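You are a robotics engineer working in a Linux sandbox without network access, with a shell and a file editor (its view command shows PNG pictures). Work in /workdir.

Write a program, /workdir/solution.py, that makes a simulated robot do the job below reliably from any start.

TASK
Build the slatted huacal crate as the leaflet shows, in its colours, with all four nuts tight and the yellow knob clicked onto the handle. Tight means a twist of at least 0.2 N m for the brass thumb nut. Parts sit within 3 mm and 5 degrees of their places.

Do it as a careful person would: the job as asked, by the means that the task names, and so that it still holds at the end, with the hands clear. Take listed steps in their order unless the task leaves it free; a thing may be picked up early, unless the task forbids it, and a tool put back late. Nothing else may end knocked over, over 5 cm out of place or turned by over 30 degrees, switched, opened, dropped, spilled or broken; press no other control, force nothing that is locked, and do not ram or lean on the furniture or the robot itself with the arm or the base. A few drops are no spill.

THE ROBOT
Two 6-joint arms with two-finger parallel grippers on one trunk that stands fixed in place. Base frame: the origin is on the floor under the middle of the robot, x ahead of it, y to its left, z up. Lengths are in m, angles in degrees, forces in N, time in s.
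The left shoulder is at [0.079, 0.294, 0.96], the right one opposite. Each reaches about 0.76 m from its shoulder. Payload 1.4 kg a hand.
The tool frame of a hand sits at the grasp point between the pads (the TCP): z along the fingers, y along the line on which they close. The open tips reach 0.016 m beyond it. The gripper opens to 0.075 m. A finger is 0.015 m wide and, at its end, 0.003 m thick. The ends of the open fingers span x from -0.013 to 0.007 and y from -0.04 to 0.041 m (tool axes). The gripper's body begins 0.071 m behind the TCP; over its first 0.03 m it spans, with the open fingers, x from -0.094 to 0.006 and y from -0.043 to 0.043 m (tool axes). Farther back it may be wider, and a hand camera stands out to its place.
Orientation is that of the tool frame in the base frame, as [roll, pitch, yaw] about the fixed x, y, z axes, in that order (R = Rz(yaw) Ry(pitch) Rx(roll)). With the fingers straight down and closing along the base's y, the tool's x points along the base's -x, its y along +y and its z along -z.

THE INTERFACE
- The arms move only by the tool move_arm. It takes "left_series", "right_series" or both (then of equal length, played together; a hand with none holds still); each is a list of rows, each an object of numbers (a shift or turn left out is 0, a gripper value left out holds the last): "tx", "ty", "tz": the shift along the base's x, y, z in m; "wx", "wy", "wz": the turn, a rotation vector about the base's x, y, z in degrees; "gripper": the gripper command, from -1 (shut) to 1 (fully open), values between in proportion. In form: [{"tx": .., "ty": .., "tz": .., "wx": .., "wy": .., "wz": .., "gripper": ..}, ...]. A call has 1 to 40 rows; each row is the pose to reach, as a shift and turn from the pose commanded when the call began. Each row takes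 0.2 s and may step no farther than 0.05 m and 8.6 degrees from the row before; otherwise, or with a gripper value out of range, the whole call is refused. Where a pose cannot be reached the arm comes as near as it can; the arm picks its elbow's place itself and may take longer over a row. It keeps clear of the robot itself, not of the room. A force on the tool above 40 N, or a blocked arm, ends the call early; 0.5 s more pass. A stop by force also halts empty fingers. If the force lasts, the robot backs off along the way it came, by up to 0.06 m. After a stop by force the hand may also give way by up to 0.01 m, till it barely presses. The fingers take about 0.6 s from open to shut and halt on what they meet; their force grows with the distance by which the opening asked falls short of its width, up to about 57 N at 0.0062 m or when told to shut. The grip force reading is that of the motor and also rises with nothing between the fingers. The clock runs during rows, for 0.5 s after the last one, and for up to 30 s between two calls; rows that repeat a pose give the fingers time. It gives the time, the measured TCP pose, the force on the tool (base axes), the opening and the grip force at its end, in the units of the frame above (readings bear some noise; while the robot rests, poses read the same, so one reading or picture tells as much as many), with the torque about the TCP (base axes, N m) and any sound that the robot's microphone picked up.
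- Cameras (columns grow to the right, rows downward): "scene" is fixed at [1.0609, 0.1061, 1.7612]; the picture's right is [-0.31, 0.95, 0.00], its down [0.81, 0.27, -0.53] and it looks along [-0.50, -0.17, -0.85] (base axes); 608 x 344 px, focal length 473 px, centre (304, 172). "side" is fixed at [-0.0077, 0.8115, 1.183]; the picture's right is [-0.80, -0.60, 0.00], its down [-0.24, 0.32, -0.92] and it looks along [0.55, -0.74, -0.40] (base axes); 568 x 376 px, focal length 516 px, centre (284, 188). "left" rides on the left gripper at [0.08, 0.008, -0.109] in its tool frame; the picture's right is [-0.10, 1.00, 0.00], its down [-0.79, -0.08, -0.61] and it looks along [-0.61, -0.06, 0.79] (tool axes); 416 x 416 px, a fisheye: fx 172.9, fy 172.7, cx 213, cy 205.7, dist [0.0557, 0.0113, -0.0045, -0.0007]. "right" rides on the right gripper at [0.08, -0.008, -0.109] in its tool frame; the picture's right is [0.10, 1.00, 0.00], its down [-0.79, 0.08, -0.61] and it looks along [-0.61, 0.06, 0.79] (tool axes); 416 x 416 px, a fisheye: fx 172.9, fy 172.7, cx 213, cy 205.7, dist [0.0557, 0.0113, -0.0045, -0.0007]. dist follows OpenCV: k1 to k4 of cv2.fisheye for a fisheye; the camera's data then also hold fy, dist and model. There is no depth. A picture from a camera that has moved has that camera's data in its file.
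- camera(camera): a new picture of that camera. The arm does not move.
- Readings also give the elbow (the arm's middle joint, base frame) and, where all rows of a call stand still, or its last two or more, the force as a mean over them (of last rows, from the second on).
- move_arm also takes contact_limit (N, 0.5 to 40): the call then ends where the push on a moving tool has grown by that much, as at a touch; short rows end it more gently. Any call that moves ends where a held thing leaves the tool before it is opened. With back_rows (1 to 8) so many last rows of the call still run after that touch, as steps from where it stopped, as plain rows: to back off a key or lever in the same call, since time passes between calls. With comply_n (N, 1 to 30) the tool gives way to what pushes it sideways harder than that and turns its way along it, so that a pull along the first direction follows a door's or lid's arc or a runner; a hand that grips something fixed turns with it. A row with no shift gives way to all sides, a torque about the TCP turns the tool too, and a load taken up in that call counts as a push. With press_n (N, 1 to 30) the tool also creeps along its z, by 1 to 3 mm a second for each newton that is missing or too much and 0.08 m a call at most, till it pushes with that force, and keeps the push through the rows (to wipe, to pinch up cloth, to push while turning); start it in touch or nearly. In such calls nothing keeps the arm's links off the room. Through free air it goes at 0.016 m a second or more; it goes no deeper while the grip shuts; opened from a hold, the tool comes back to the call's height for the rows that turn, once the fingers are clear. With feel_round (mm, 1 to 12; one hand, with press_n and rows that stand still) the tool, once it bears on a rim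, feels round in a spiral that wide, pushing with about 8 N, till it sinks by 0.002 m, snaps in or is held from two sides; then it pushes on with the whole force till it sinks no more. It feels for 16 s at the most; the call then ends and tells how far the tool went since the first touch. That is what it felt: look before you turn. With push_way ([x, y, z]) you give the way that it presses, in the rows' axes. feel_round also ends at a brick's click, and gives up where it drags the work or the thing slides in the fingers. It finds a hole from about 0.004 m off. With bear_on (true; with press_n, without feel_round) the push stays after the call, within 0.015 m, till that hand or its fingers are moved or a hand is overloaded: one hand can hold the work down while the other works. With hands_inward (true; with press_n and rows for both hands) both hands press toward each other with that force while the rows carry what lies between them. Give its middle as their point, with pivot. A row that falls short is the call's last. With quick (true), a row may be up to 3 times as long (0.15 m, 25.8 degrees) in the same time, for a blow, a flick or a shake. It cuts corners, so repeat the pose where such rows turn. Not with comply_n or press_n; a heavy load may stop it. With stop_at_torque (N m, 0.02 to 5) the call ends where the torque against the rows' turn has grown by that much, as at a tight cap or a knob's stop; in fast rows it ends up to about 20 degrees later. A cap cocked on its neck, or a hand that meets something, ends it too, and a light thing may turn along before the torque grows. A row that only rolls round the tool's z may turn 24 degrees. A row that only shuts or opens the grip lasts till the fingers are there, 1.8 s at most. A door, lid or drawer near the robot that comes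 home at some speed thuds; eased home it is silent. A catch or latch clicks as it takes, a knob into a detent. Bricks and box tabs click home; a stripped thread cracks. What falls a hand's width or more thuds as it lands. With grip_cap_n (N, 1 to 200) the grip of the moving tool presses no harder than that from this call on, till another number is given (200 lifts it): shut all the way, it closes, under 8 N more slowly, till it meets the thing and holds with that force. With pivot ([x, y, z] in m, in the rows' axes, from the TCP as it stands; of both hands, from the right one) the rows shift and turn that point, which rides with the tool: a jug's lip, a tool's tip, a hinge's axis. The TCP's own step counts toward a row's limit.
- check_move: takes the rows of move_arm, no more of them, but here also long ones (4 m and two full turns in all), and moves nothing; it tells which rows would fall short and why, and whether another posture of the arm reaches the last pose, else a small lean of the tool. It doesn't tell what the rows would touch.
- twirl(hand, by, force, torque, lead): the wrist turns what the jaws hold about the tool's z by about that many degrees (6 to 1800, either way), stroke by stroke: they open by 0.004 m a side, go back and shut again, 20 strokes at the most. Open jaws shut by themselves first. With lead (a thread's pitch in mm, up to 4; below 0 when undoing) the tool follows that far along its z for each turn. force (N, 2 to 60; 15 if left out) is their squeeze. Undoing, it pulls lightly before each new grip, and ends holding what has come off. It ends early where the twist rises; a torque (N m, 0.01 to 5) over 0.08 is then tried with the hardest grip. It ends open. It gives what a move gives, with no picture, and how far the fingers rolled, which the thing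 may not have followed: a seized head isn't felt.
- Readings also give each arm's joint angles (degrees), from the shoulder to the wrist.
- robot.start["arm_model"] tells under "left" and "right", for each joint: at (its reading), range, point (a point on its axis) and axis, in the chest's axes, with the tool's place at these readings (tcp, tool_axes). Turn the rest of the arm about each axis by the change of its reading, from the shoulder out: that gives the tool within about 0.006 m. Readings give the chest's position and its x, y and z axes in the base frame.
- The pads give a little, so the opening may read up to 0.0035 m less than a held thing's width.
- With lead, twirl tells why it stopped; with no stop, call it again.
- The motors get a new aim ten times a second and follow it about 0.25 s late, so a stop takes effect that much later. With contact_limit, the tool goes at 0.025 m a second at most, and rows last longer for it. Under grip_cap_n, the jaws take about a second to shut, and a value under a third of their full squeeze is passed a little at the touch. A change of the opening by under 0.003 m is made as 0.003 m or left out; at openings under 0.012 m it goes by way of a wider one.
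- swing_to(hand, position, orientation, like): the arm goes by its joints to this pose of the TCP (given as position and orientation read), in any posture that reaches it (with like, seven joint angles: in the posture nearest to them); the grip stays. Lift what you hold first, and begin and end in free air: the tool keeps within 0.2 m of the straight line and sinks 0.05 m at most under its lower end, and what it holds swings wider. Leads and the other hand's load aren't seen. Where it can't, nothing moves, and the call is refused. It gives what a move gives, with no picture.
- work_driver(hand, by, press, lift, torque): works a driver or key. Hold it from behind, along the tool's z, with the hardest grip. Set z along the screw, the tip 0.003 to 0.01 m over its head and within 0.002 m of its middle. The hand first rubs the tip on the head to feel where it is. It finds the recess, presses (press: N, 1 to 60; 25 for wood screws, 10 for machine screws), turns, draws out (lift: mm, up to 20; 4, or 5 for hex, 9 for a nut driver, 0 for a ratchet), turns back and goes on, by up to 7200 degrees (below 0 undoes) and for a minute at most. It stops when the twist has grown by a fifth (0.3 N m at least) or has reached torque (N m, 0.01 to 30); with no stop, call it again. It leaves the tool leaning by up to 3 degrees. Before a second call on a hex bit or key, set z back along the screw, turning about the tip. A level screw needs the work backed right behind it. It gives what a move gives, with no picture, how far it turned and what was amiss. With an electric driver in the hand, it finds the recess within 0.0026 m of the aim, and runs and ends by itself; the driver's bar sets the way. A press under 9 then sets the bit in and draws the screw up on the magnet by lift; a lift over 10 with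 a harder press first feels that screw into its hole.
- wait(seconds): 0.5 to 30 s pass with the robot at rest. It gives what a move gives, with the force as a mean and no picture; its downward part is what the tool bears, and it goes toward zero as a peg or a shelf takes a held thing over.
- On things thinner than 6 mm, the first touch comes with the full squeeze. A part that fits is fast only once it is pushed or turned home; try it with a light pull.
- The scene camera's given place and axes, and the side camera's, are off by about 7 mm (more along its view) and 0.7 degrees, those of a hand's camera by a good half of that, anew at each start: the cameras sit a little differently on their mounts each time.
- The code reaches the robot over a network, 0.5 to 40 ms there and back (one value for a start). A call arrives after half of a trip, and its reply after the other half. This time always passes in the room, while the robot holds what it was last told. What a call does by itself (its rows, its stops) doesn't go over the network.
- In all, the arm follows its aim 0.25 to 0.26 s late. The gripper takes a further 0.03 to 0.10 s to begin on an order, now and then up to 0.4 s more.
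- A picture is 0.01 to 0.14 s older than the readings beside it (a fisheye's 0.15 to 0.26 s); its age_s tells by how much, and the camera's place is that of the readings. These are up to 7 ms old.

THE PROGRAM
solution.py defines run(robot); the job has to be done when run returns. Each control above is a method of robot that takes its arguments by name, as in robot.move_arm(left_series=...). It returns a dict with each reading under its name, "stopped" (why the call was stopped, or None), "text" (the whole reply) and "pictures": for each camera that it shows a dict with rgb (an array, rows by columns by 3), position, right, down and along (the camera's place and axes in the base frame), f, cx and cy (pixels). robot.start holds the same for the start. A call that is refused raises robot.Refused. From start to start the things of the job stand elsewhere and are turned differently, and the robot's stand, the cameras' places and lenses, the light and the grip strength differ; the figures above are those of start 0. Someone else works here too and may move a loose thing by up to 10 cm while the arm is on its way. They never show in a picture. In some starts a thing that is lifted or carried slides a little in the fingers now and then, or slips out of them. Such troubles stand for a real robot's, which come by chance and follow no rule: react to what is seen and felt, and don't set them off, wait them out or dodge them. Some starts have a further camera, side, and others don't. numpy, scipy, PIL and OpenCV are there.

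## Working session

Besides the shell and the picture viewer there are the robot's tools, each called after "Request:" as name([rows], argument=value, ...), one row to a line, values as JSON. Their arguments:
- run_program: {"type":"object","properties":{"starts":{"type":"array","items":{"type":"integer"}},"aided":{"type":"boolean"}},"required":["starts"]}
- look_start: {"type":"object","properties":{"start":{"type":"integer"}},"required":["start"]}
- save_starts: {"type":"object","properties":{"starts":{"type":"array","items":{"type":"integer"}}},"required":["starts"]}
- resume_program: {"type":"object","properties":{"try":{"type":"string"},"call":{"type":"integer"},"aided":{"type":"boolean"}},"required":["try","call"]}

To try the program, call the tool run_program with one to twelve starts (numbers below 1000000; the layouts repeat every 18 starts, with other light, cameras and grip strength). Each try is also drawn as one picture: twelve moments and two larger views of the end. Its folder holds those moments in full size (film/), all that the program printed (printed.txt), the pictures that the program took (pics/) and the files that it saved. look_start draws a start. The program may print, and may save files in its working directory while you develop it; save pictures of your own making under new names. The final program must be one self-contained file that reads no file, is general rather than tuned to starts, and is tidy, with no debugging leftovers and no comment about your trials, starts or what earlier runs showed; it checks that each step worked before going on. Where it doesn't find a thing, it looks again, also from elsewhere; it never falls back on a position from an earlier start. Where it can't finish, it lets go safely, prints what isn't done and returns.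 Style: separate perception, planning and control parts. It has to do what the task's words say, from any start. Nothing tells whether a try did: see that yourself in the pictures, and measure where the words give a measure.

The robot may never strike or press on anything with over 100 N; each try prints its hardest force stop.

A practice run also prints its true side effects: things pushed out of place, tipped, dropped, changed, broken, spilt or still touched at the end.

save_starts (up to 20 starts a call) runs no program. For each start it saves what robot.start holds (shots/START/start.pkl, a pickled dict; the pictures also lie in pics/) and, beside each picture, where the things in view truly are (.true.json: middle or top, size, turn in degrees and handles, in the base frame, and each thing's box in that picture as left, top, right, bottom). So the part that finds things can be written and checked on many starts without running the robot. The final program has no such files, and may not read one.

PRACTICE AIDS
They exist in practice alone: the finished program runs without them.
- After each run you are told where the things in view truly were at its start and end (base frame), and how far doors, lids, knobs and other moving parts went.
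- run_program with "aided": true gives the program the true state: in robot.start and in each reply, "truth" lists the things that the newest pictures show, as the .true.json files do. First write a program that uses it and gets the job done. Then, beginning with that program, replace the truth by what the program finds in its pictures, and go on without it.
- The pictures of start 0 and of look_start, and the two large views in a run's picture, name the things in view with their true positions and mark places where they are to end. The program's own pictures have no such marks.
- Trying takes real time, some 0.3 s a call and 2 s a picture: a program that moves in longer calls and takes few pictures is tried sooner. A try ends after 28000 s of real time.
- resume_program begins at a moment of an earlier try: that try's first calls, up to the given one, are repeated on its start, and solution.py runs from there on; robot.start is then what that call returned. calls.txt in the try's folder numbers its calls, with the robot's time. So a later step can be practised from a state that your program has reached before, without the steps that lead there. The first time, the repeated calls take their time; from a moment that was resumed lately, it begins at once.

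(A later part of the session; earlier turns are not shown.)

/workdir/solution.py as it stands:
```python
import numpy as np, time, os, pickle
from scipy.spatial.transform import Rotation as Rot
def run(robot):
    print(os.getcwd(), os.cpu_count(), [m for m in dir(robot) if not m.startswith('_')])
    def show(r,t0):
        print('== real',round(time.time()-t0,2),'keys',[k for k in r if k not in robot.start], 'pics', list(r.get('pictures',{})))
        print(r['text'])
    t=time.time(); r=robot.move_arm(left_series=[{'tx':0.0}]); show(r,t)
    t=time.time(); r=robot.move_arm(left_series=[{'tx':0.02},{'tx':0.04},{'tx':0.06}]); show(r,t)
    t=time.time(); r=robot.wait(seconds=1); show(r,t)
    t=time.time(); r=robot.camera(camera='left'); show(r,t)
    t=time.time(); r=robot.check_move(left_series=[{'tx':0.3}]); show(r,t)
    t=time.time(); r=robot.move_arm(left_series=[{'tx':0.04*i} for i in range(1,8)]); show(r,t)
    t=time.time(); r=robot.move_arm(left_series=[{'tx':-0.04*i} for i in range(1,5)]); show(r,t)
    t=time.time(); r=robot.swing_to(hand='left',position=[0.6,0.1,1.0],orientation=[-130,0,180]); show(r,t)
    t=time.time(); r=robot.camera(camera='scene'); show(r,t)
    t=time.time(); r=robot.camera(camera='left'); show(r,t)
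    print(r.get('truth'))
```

```bash
cd /workdir; cat > tmp/k.py <<'E'
import pickle, numpy as np
from scipy.spatial.transform import Rotation as Rot
np.set_printoptions(precision=4,suppress=True,linewidth=160)
for side in ['left','right']:
  acc=[]
  for s in range(18):
    d=pickle.load(open(f'shots/{s}/start.pkl','rb'))
    m=d['arm_model'][side]
    P=np.array(m['point']);A=np.array(m['axis']);at=np.array(m['at']);tcp=np.array(m['tcp']);T=np.array(m['tool_axes'])
    # go to reference q = 0,0,0,90,90,90,0
    ref=np.array([0,0,0,90,90,90,0.])
    for j in [0,1,3,4,5,6]:
        R=Rot.from_rotvec(A[j]/np.linalg.norm(A[j])*np.radians(ref[j]-at[j])).as_matrix()
        for k in range(j+1,7):
            P[k]=P[j]+R@(P[k]-P[j]);A[k]=R@A[k]
        tcp=P[j]+R@(tcp-P[j]);T=(R@T.T).T
    acc.append(np.vstack([P,A,tcp,T]))
    if s<3: print(d[side+'_position'],np.array(m['tcp'])+[0,0,.96],d['chest position'],d[side+'_orientation'])
  acc=np.array(acc);print(side);print(np.hstack([acc.mean(0),acc.std(0)]))
for s in range(18):
    d=pickle.load(open(f'shots/{s}/start.pkl','rb'))
    o=[]
    for side in ['left','right']:
        R=Rot.from_euler('xyz',d[side+'_orientation'],degrees=True).as_matrix(); p=d['pictures'][side]
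        o+=[R.T@(p['position']-d[side+'_position']), R.T@p['along'], p['f'],p['cx'],p['cy']]
    print(s,*o, d['pictures']['left']['dist'], d['pictures']['scene']['f'], d['left_position'], d['right_position'])
E
python3 tmp/k.py
```

```text
[0.3492, 0.1873, 0.9664] [0.3491 0.1873 0.9665] [-0.0001, -0.0002, 0.96] [-180.0, 0.5, 179.9]
[0.3429, 0.2608, 0.9653] [0.3428 0.2611 0.9653] [-0.0, 0.0001, 0.96] [179.8, 0.3, -180.0]
[0.2592, 0.0823, 0.9925] [0.2591 0.0823 0.9925] [0.0001, -0.0, 0.9601] [-179.4, -0.1, 179.8]
left
[[ 0.06    0.3    -0.0409  0.      0.      0.    ]
 [ 0.08    0.3    -0.      0.      0.      0.    ]
 [ 0.08    0.3    -0.      0.      0.      0.    ]
 [ 0.08    0.3     0.264   0.      0.      0.    ]
 [ 0.325   0.3     0.324   0.      0.      0.    ]
 [ 0.3645  0.3     0.25    0.      0.      0.    ]
 [ 0.325   0.3     0.2147  0.      0.      0.    ]
 [ 0.      0.     -1.      0.      0.      0.    ]
 [ 0.      1.      0.      0.0001  0.      0.    ]
 [ 0.      0.      0.      0.      0.      0.    ]
 [ 0.      1.      0.      0.0001  0.      0.    ]
 [ 0.      1.      0.      0.0001  0.      0.    ]
 [ 1.      0.      0.      0.      0.0001  0.0001]
 [-0.     -0.      1.      0.0001  0.0001  0.    ]
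 [ 0.281   0.3     0.0837  0.      0.      0.    ]
 [-1.      0.     -0.      0.      0.0001  0.0001]
 [ 0.      1.      0.      0.0001  0.      0.0001]
 [ 0.      0.     -1.      0.0001  0.0001  0.    ]]
[0.2787, -0.4344, 0.9639] [ 0.2787 -0.4344  0.9639] [-0.0001, -0.0002, 0.96] [-179.1, -0.5, 179.9]
[0.2941, -0.4159, 0.9632] [ 0.2941 -0.4159  0.9634] [-0.0, 0.0001, 0.96] [-179.3, -0.3, 179.8]
[0.2365, -0.4903, 0.964] [ 0.2366 -0.4903  0.9639] [0.0001, -0.0, 0.9601] [-179.2, 0.2, 179.9]
right
[[ 0.06   -0.3    -0.0409  0.      0.      0.    ]
 [ 0.08   -0.3    -0.      0.      0.      0.    ]
 [ 0.08   -0.3    -0.      0.      0.      0.    ]
 [ 0.08   -0.3     0.264   0.      0.      0.    ]
 [ 0.325  -0.3     0.324   0.      0.      0.    ]
 [ 0.3645 -0.3     0.25    0.      0.      0.    ]
 [ 0.325  -0.3     0.2147  0.      0.      0.    ]
 [ 0.      0.      1.      0.      0.      0.    ]
 [ 0.      1.      0.      0.0001  0.      0.    ]
 [ 0.      0.      0.      0.      0.      0.    ]
 [ 0.      1.     -0.      0.0001  0.      0.    ]
 [ 0.      1.     -0.      0.0001  0.      0.    ]
 [-1.      0.     -0.      0.      0.      0.0001]
 [-0.      0.     -1.      0.0001  0.0001  0.    ]
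 [ 0.281  -0.3     0.0837  0.      0.      0.    ]
 [-1.      0.      0.      0.      0.0001  0.0001]
 [-0.      1.      0.      0.0001  0.      0.0001]
 [-0.      0.     -1.      0.0001  0.0001  0.    ]]
0 [ 0.0803  0.0068 -0.1096] [-0.6096 -0.0582  0.7906] 172.9 213.0 205.7 [ 0.0801 -0.0077 -0.1093] [-0.6096  0.0605  0.7904] 172.9 213.0 205.7 [ 0.0557  0.0113 -0.0045 -0.0007] 472.6 [0.3492, 0.1873, 0.9664] [0.2787, -0.4344, 0.9639]
1 [ 0.0808  0.0072 -0.1095] [-0.6094 -0.0606  0.7905] 172.9 213.0 205.7 [ 0.0803 -0.0076 -0.1096] [-0.6089  0.0573  0.7912] 172.9 213.0 205.7 [ 0.0557  0.0113 -0.0045 -0.0007] 465.2 [0.3429, 0.2608, 0.9653] [0.2941, -0.4159, 0.9632]
2 [ 0.0809  0.0078 -0.1098] [-0.609  -0.0586  0.791 ] 172.9 213.0 205.7 [ 0.0799 -0.0078 -0.1094] [-0.609   0.0611  0.7908] 172.9 213.0 205.7 [ 0.0557  0.0113 -0.0045 -0.0007] 379.7 [0.2592, 0.0823, 0.9925] [0.2365, -0.4903, 0.964]
3 [ 0.0798  0.0081 -0.1096] [-0.6094 -0.0577  0.7908] 172.9 213.0 205.7 [ 0.0801 -0.0081 -0.1094] [-0.6092  0.0607  0.7907] 172.9 213.0 205.7 [ 0.0557  0.0113 -0.0045 -0.0007] 472.6 [0.2433, 0.3087, 0.9959] [0.3128, -0.3601, 0.961]
4 [ 0.0808  0.0075 -0.1096] [-0.6096 -0.0601  0.7903] 172.9 213.0 205.7 [ 0.0797 -0.0078 -0.1094] [-0.6104  0.0593  0.7899] 172.9 213.0 205.7 [ 0.0557  0.0113 -0.0045 -0.0007] 397.5 [0.2991, 0.152, 0.9668] [0.2671, -0.4503, 1.011]
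5 [ 0.0801  0.0085 -0.1094] [-0.6093 -0.0589  0.7907] 172.9 213.0 205.7 [ 0.0801 -0.0077 -0.1093] [-0.6092  0.0595  0.7908] 172.9 213.0 205.7 [ 0.0557  0.0113 -0.0045 -0.0007] 465.0 [0.3464, 0.3083, 0.965] [0.2972, -0.4026, 0.963]
6 [ 0.0799  0.007  -0.1095] [-0.6084 -0.0603  0.7913] 172.9 213.0 205.7 [ 0.0803 -0.0076 -0.1097] [-0.6083  0.0587  0.7914] 172.9 213.0 205.7 [ 0.0557  0.0113 -0.0045 -0.0007] 472.6 [0.279, 0.2797, 1.0161] [0.2982, -0.3989, 0.9625]
7 [ 0.0806  0.0082 -0.1097] [-0.61   -0.0597  0.7902] 172.9 213.0 205.7 [ 0.0802 -0.0077 -0.1093] [-0.6103  0.0588  0.79  ] 172.9 213.0 205.7 [ 0.0557  0.0113 -0.0045 -0.0007] 340.7 [0.3468, 0.2378, 0.9657] [0.2796, -0.4354, 0.9632]
8 [ 0.0804  0.0086 -0.1096] [-0.6109 -0.0587  0.7896] 172.9 213.0 205.7 [ 0.0799 -0.008  -0.1093] [-0.6099  0.0614  0.7901] 172.9 213.0 205.7 [ 0.0557  0.0113 -0.0045 -0.0007] 346.2 [0.3044, 0.1343, 0.9654] [0.2719, -0.45, 1.0206]
9 [ 0.08    0.0087 -0.1097] [-0.6087 -0.0594  0.7912] 172.9 213.0 205.7 [ 0.08   -0.0082 -0.1097] [-0.6087  0.0609  0.7911] 172.9 213.0 205.7 [ 0.0557  0.0113 -0.0045 -0.0007] 398.0 [0.3289, 0.2202, 0.9937] [0.2983, -0.4031, 0.9636]
10 [ 0.08    0.0069 -0.1096] [-0.6099 -0.0577  0.7904] 172.9 213.0 205.7 [ 0.0802 -0.0079 -0.1092] [-0.6092  0.0622  0.7906] 172.9 213.0 205.7 [ 0.0557  0.0113 -0.0045 -0.0007] 442.0 [0.3147, 0.2371, 0.966] [0.2865, -0.4277, 0.9652]
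11 [ 0.0808  0.0076 -0.1095] [-0.609  -0.0612  0.7907] 172.9 213.0 205.7 [ 0.08   -0.0076 -0.1095] [-0.6103  0.0585  0.79  ] 172.9 213.0 205.7 [ 0.0557  0.0113 -0.0045 -0.0007] 338.7 [0.3177, 0.233, 1.0279] [0.3005, -0.3946, 0.9638]
12 [ 0.0806  0.0087 -0.1096] [-0.6082 -0.0597  0.7915] 172.9 213.0 205.7 [ 0.0798 -0.008  -0.1091] [-0.6089  0.0604  0.791 ] 172.9 213.0 205.7 [ 0.0557  0.0113 -0.0045 -0.0007] 339.6 [0.3101, 0.2435, 1.0217] [0.2979, -0.3976, 0.9621]
13 [ 0.0792  0.0072 -0.1099] [-0.6092 -0.0594  0.7907] 172.9 213.0 205.7 [ 0.08   -0.008  -0.1094] [-0.6087  0.0599  0.7912] 172.9 213.0 205.7 [ 0.0557  0.0113 -0.0045 -0.0007] 472.6 [0.3343, 0.2139, 0.9651] [0.2879, -0.4274, 1.0128]
14 [ 0.0811  0.0073 -0.1097] [-0.6095 -0.0598  0.7905] 172.9 213.0 205.7 [ 0.08   -0.0077 -0.1096] [-0.6087  0.0593  0.7911] 172.9 213.0 205.7 [ 0.0557  0.0113 -0.0045 -0.0007] 458.2 [0.2863, 0.4308, 0.9638] [0.2352, -0.4959, 0.9692]
15 [ 0.0797  0.0071 -0.1096] [-0.6093 -0.0603  0.7906] 172.9 213.0 205.7 [ 0.0804 -0.0076 -0.1096] [-0.6091  0.058   0.791 ] 172.9 213.0 205.7 [ 0.0557  0.0113 -0.0045 -0.0007] 472.6 [0.2624, 0.297, 0.993] [0.3139, -0.3551, 0.9875]
16 [ 0.0805  0.0066 -0.1098] [-0.6084 -0.0594  0.7914] 172.9 213.0 205.7 [ 0.0799 -0.0076 -0.1091] [-0.6091  0.0604  0.7908] 172.9 213.0 205.7 [ 0.0557  0.0113 -0.0045 -0.0007] 472.6 [0.265, 0.2918, 0.9875] [0.3069, -0.3801, 0.9629]
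17 [ 0.0809  0.0082 -0.1096] [-0.6087 -0.0599  0.7912] 172.9 213.0 205.7 [ 0.0795 -0.0075 -0.1093] [-0.6079  0.0582  0.7919] 172.9 213.0 205.7 [ 0.0557  0.0113 -0.0045 -0.0007] 462.7 [0.348, 0.1903, 0.9662] [0.2739, -0.4489, 0.9649]
```

```bash
cd /workdir; cat > src/a_geometry.py <<'E'
import math

import cv2
import numpy as np
from scipy.optimize import least_squares
from scipy.spatial.transform import Rotation

# --------------------------------------------------------------------------------------
# Geometry
# --------------------------------------------------------------------------------------

UP = np.array([0.0, 0.0, 1.0])


def unit(v):
    v = np.asarray(v, float)
    return v / (np.linalg.norm(v, axis=-1, keepdims=True) + 1e-12)


def rot(vector):
    """Rotation matrix of a rotation vector (radians)."""
    return cv2.Rodrigues(np.asarray(vector, float).reshape(3, 1))[0]


def rotvec(matrix):
    return Rotation.from_matrix(matrix[:3, :3]).as_rotvec()


def rot_x(a):
    return rot([a, 0.0, 0.0])


def rot_y(a):
    return rot([0.0, a, 0.0])


def rot_z(a):
    return rot([0.0, 0.0, a])


def pose(position=(0.0, 0.0, 0.0), rotation=None):
    T = np.eye(4)
    T[:3, 3] = position
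    if rotation is not None:
        T[:3, :3] = rotation
    return T


def inv(T):
    return pose(-T[:3, :3].T @ T[:3, 3], T[:3, :3].T)


def apply(T, points):
    return np.asarray(points, float) @ T[:3, :3].T + T[:3, 3]


def shifted(T, shift):
    return pose(T[:3, 3] + shift, T[:3, :3])


def difference(A, B):
    """Shift and rotation vector, in the parent's axes, that take pose A to pose B."""
    return np.r_[B[:3, 3] - A[:3, 3], rotvec(B[:3, :3] @ A[:3, :3].T)]


def displaced(T, step):
    return pose(T[:3, 3] + step[:3], rot(step[3:]) @ T[:3, :3])


def yaw_of(T):
    return math.atan2(T[1, 0], T[0, 0])


def wrap(angle, period=2 * math.pi):
    return (angle + period / 2) % period - period / 2


def hand_rotation(heading, lean=0.0, bank=0.0):
    """Fingers down, camera behind; they lean forward along the heading and bank to its left."""
    return rot_z(heading) @ rot_x(bank) @ rot_y(-lean) @ np.diag([-1.0, 1.0, -1.0])

E
cat > src/b_kinematics.py <<'E'

# --------------------------------------------------------------------------------------
# Kinematics
# --------------------------------------------------------------------------------------

class Chain:
    """Closed-form kinematics of one arm. Angles: swing, shoulder, elbow, wrist, side, roll."""

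    OFFSET, UPPER, FORE_X, FORE_Z, WRIST, TOOL_X, TOOL_Z = 0.02, 0.264, 0.245, 0.06, 0.074, 0.044, 0.1663
    LOW = np.radians([-140.0, -88.0, 16.0, -88.0, -88.0, -118.0])
    HIGH = np.radians([140.0, 118.0, 175.0, 88.0, 88.0, 118.0])

    def __init__(self, base, mirror):
        self.base = np.asarray(base, float)
        self.mirror = mirror

    def from_reading(self, angles):
        a = np.radians(angles)
        m = self.mirror
        return np.array([m * a[0], a[1], a[3], a[4], m * (a[5] - math.pi / 2), m * a[6]])

    def frames(self, q):
        """Points on the six axes, the axes, and the tool's pose."""
        R = rot_z(q[0])
        points, axes = [self.base], [UP]
        p = self.base + R[:, 0] * self.OFFSET
        for angle, link in ((q[1], (0, 0, self.UPPER)), (q[2] - math.pi / 2, (self.FORE_X, 0, self.FORE_Z)),
                            (q[3] - math.pi / 2, (0, 0, -self.WRIST))):
            points.append(p)
            axes.append(R[:, 1])
            R = R @ rot_y(angle)
            p = p + R @ link
        points += [p, p]
        axes.append(-R[:, 0])
        R = R @ rot_x(-q[4])
        axes.append(-R[:, 2])
        R = R @ rot_z(-q[5]) @ np.diag([-1.0, 1.0, -1.0])
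        return np.array(points), np.array(axes), pose(p + R @ (self.TOOL_X, 0, self.TOOL_Z), R)

    def forward(self, q):
        return self.frames(q)[2]

    def jacobian(self, q):
        points, axes, T = self.frames(q)
        return np.vstack([np.cross(axes, T[:3, 3] - points).T, axes.T])

    def inverse(self, T):
        """Joint angles for poses (..., 4, 4), elbow up; NaN where the arm is too short."""
        x, z = T[..., :3, 0], T[..., :3, 2]
        w = T[..., :3, 3] - self.TOOL_X * x - self.TOOL_Z * z - self.base
        swing = np.arctan2(w[..., 1], w[..., 0])
        c, s = np.cos(swing), np.sin(swing)
        z_out, z_side, z_up = z[..., 0] * c + z[..., 1] * s, z[..., 1] * c - z[..., 0] * s, z[..., 2]
        pitch = np.arctan2(-z_out, -z_up)
        side = -np.arcsin(np.clip(z_side, -1, 1))
        hinge = np.stack([np.cos(pitch) * c, np.cos(pitch) * s, -np.sin(pitch)], -1)
        roll = np.arctan2((hinge * T[..., :3, 1]).sum(-1), -(hinge * x).sum(-1))
        out = np.hypot(w[..., 0], w[..., 1]) - self.OFFSET + self.WRIST * np.sin(pitch)
        up = w[..., 2] + self.WRIST * np.cos(pitch)
        fore = math.hypot(self.FORE_X, self.FORE_Z)
        with np.errstate(invalid='ignore'):
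            bend = np.arccos((out ** 2 + up ** 2 - self.UPPER ** 2 - fore ** 2) / (2 * self.UPPER * fore))
        shoulder = np.arctan2(out, up) - np.arctan2(fore * np.sin(bend), self.UPPER + fore * np.cos(bend))
        elbow = bend + math.atan2(self.FORE_Z, self.FORE_X)
        return np.stack([swing, shoulder, elbow, pitch + math.pi - shoulder - elbow, side, roll], -1)

    def margin(self, T):
        """Least distance (radians) of a joint from its end; negative where out of reach."""
        q = self.inverse(T)
        return np.nan_to_num(np.minimum(q - self.LOW, self.HIGH - q).min(-1), nan=-1.0)

E
cat > tmp/k2.py <<'E'
exec(open('src/a_geometry.py').read()); exec(open('src/b_kinematics.py').read())
import pickle
np.set_printoptions(precision=3,suppress=True,linewidth=160)
for s in range(4):
    d=pickle.load(open(f'shots/{s}/start.pkl','rb'))
    for side,m in (('left',-1),('right',1)):
        ch=Chain([.06,-.3*m,.96],m)
        q=ch.from_reading(d['arm_model'][side]['at'])
        T=pose(d[side+'_position'],Rotation.from_euler('xyz',d[side+'_orientation'],degrees=True).as_matrix())
        print(difference(ch.forward(q),T)*[1e3,1e3,1e3,57,57,57], np.degrees(ch.inverse(T)-q))
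rng=np.random.default_rng(0)
for i in range(5):
    q=rng.uniform([-1,0,.5,-1,-1,-2],[1,1,2,1,1,2]); print(ch.inverse(ch.forward(q))-q)
# max radial reach for lean / heading / height
ch=Chain([0,0,.96],1)
for z in (0.748,0.80,0.88,0.92):
  print('z',z)
  for lean in (0,10,20,30,40):
    row=[]
    for head in (0,30,60,90,110):
        ok=[r for r in np.arange(.1,.8,.005) if ch.margin(pose([r,0,z],hand_rotation(np.radians(head),np.radians(lean))))>np.radians(5) and ch.inverse(pose([r,0,z],hand_rotation(np.radians(head),np.radians(lean))))[2]>np.radians(35)]
        row.append(f'{min(ok):.2f}-{max(ok):.3f}' if ok else '    -     ')
    print(lean,row)
E
python3 tmp/k2.py
```

```text
[ 0.108 -0.027 -0.068 -0.047  0.044 -0.041] [ 0.025  0.053 -0.046  0.02   0.06   0.066]
[-0.038 -0.018 -0.023 -0.031  0.045  0.004] [ 0.021  0.02  -0.008  0.015  0.048  0.018]
[ 0.074 -0.284  0.025 -0.012  0.028 -0.05 ] [-0.047  0.049 -0.061  0.038  0.015  0.003]
[-0.032  0.044 -0.238  0.047 -0.013  0.002] [-0.021 -0.001  0.053 -0.046 -0.049 -0.023]
[ 0.028 -0.012 -0.06   0.039 -0.037 -0.047] [-0.03   0.01  -0.005 -0.006 -0.054  0.018]
[-0.131  0.04   0.059 -0.026 -0.032 -0.018] [-0.013 -0.064  0.049 -0.027 -0.001  0.005]
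[-0.054  0.031  0.027 -0.018 -0.031 -0.03 ] [ 0.017 -0.039  0.02  -0.012  0.02   0.047]
[ 0.1   -0.054  0.003  0.049 -0.057 -0.029] [-0.043 -0.019  0.01  -0.038 -0.059 -0.014]
[ 0.    -0.     0.     6.283 -0.    -0.   ]
[-0.  0.  0. -0. -0.  0.]
[ 0.  0. -0.  0.  0. -0.]
[-0. -0.  0. -0. -0.  0.]
[-0. -0. -0.  0.  0. -0.]
z 0.748
0 ['0.10-0.480', '0.10-0.485', '0.10-0.500', '0.12-0.520', '0.14-0.540']
10 ['0.13-0.520', '0.13-0.525', '0.13-0.525', '0.13-0.525', '0.13-0.525']
20 ['0.17-0.565', '0.16-0.560', '0.14-0.545', '0.12-0.525', '0.48-0.510']
30 ['0.21-0.605', '0.20-0.595', '0.15-0.565', '0.13-0.520', '    -     ']
40 ['0.25-0.645', '0.23-0.630', '0.15-0.580', '0.23-0.510', '    -     ']
z 0.8
0 ['0.10-0.475', '0.10-0.480', '0.10-0.495', '0.10-0.515', '0.10-0.530']
10 ['0.10-0.515', '0.10-0.515', '0.10-0.515', '0.10-0.520', '0.10-0.520']
20 ['0.14-0.560', '0.13-0.555', '0.11-0.540', '0.10-0.515', '0.48-0.500']
30 ['0.19-0.600', '0.17-0.590', '0.11-0.560', '0.13-0.515', '    -     ']
40 ['0.24-0.645', '0.21-0.625', '0.10-0.575', '0.23-0.505', '    -     ']
z 0.88
0 ['0.10-0.455', '0.10-0.460', '0.10-0.475', '0.10-0.495', '0.10-0.510']
10 ['0.10-0.495', '0.10-0.495', '0.10-0.495', '0.10-0.495', '0.10-0.485']
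20 ['0.10-0.540', '0.10-0.535', '0.10-0.520', '0.10-0.490', '    -     ']
30 ['0.10-0.585', '0.10-0.570', '0.10-0.540', '0.13-0.485', '    -     ']
40 ['0.12-0.630', '0.10-0.610', '0.10-0.560', '0.23-0.470', '    -     ']
z 0.92
0 ['0.10-0.425', '0.10-0.430', '0.10-0.445', '0.10-0.465', '0.10-0.485']
10 ['0.10-0.480', '0.10-0.480', '0.10-0.480', '0.10-0.465', '0.10-0.455']
20 ['0.10-0.525', '0.10-0.520', '0.10-0.500', '0.10-0.460', '    -     ']
30 ['0.10-0.570', '0.10-0.560', '0.10-0.525', '0.13-0.450', '    -     ']
40 ['0.10-0.615', '0.10-0.600', '0.11-0.545', '0.23-0.430', '    -     ']
```

```bash
cd /workdir; sed -i 's/elbow, pitch + math.pi - shoulder - elbow, side, roll\]/elbow, wrap(pitch + math.pi - shoulder - elbow), side, roll]/' src/b_kinematics.py
cat > exp/base.py <<'E'

import pickle, time, os
np.set_printoptions(precision=4, suppress=True, linewidth=170)
class Rec:
    """development recorder"""
    def __init__(self, robot):
        self._r=robot; self.start=robot.start; self.Refused=robot.Refused; self.n=0
        self.f=open('log.pkl','wb'); self._put('start',{},robot.start)
    def _put(self,name,kw,r):
        r=dict(r); r['pictures']={c:{k:v for k,v in p.items() if k!='rgb'} for c,p in r.get('pictures',{}).items()}
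        pickle.dump((self.n,name,kw,r),self.f); self.f.flush()
    def __getattr__(self,name):
        fn=getattr(self._r,name)
        def call(**kw):
            r=fn(**kw); self.n+=1; self._put(name,kw,r); return r
        return call
E
cat > exp/simple.py <<'E'
def read_pose(r,side):
    return pose(r[side+'_position'],Rotation.from_euler('xyz',r[side+'_orientation'],degrees=True).as_matrix())
class SArm:
    def __init__(s,robot,side):
        s.r=robot; s.side=side; m=-1 if side=='left' else 1
        s.ch=Chain([.06,-.3*m,.96],m); s.last=robot.start; s.cmd=read_pose(robot.start,side)
    @property
    def T(s): return read_pose(s.last,s.side)
    def sync(s):
        s.last=s.r.swing_to(hand=s.side,position=list(s.last[s.side+'_position']),orientation=list(s.last[s.side+'_orientation']))
    def rows(s,poses,grip=None,**kw):
        rows=[]
        for T in poses:
            d=difference(s.cmd,T); w=np.degrees(d[3:])
            row=dict(tx=float(d[0]),ty=float(d[1]),tz=float(d[2]),wx=float(w[0]),wy=float(w[1]),wz=float(w[2]))
            if grip is not None: row['gripper']=float(grip/0.0375-1)
            rows.append(row)
        s.last=s.r.move_arm(**{s.side+'_series':rows},**kw); s.cmd=poses[-1]
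        odd=[l for l in s.last['text'].split('\n') if not l.startswith(('left_','right_','chest','time_s')) and 'joints allow' not in l]
        if odd or s.last['stopped']: print('   !',s.last['stopped'],odd)
        return s.last
    def go(s,T,step=0.045,grip=None,hold=0,**kw):
        assert s.ch.margin(T)>0,(s.ch.inverse(T))
        d=difference(s.cmd,T); n=max(1,int(np.ceil(max(np.linalg.norm(d[:3])/step,np.linalg.norm(d[3:])/np.radians(8)))))
        ps=[displaced(s.cmd,d*(i+1)/n) for i in range(n)]+[T]*hold
        if min(s.ch.margin(p) for p in ps)<0: return s.goj(T,grip)
        return s.rows(ps,grip,**kw)
    def goj(s,T,grip=None):
        a,b=s.ch.inverse(s.cmd),s.ch.inverse(T)
        for n in range(1,41):
            ps=[s.ch.forward(a+(b-a)*i/n) for i in range(n+1)]
            ds=np.array([difference(p,q) for p,q in zip(ps,ps[1:])])
            if np.linalg.norm(ds[:,:3],axis=1).max()<.048 and np.linalg.norm(ds[:,3:],axis=1).max()<np.radians(8.3): break
        return s.rows(ps[1:],grip)
    def grip(s,w,n=1,**kw): return s.rows([s.cmd]*n,w,**kw)
    def pic(s): return s.r.camera(camera=s.side)['pictures'][s.side]
    def show(s,tag=''):
        d=difference(s.cmd,s.T); r=s.last
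        print(tag,s.r.n,'t',r['time_s'],'pos',s.T[:3,3],'err',np.round(d[:3]*1e3,1),np.round(np.degrees(d[3:]),1),'dq',np.round(np.degrees(s.ch.inverse(s.T)-s.ch.inverse(s.cmd)),2),'F',r[s.side+'_force'],'w',r[s.side+'_grip_width'])
def P(x,y,z,h=0,l=0,b=0): return pose([x,y,z],hand_rotation(*np.radians([h,l,b])))
E
cat > mk.sh <<'E'
#!/bin/bash
# usage: mk.sh files... -> solution.py
cd /workdir; cat "$@" > solution.py; python3 -m py_compile solution.py
E
chmod +x mk.sh
cat > exp/e1.py <<'E'
def run(robot):
    t0=time.time(); print('begin',t0)
    R=Rec(robot); L=SArm(R,'left'); Q=SArm(R,'right')
    th=[t for t in robot.start['truth']] if 'truth' in robot.start else []
    print(type(th), th[:2] if isinstance(th,list) else th)
    c=[t for t in th if 'floor' in t['name']][0]['centre']
    L.sync(); L.show('sync')
    # leaflet
    for T in [P(.50,c[1]+.06,1.0,-20,60),P(.62,c[1]+.03,1.0,-20,75), P(.60,c[1]+.16,1.02,-20,80,-70)]:
        if L.ch.margin(T)>0.03: L.go(T,hold=1); L.show(); L.pic()
    for dx,dy,z,h,l in [(-.1,.05,.93,-30,20),(-.05,.1,.92,-20,30),(-.05,0,.92,-40,35),(-.1,-.05,.92,-10,30),(-.12,.08,.90,-80,10),(-.05,.06,.90,-60,30),(-.15,.05,.90,0,0),(-.1,.1,.90,30,20),(0,.1,.90,-10,40)]:
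        T=P(c[0]+dx,c[1]+dy,z,h,l)
        if L.ch.margin(T)>0.03: L.go(T,hold=1); L.show(); L.pic()
    R.camera(camera='scene'); R.camera(camera='side')
    for w in (.05,.022,0.):
        L.grip(w); L.show(); L.pic()
    print('end',time.time(),time.time()-t0)
E
./mk.sh src/a_geometry.py src/b_kinematics.py exp/base.py exp/simple.py exp/e1.py
```

```text
(no output)
```

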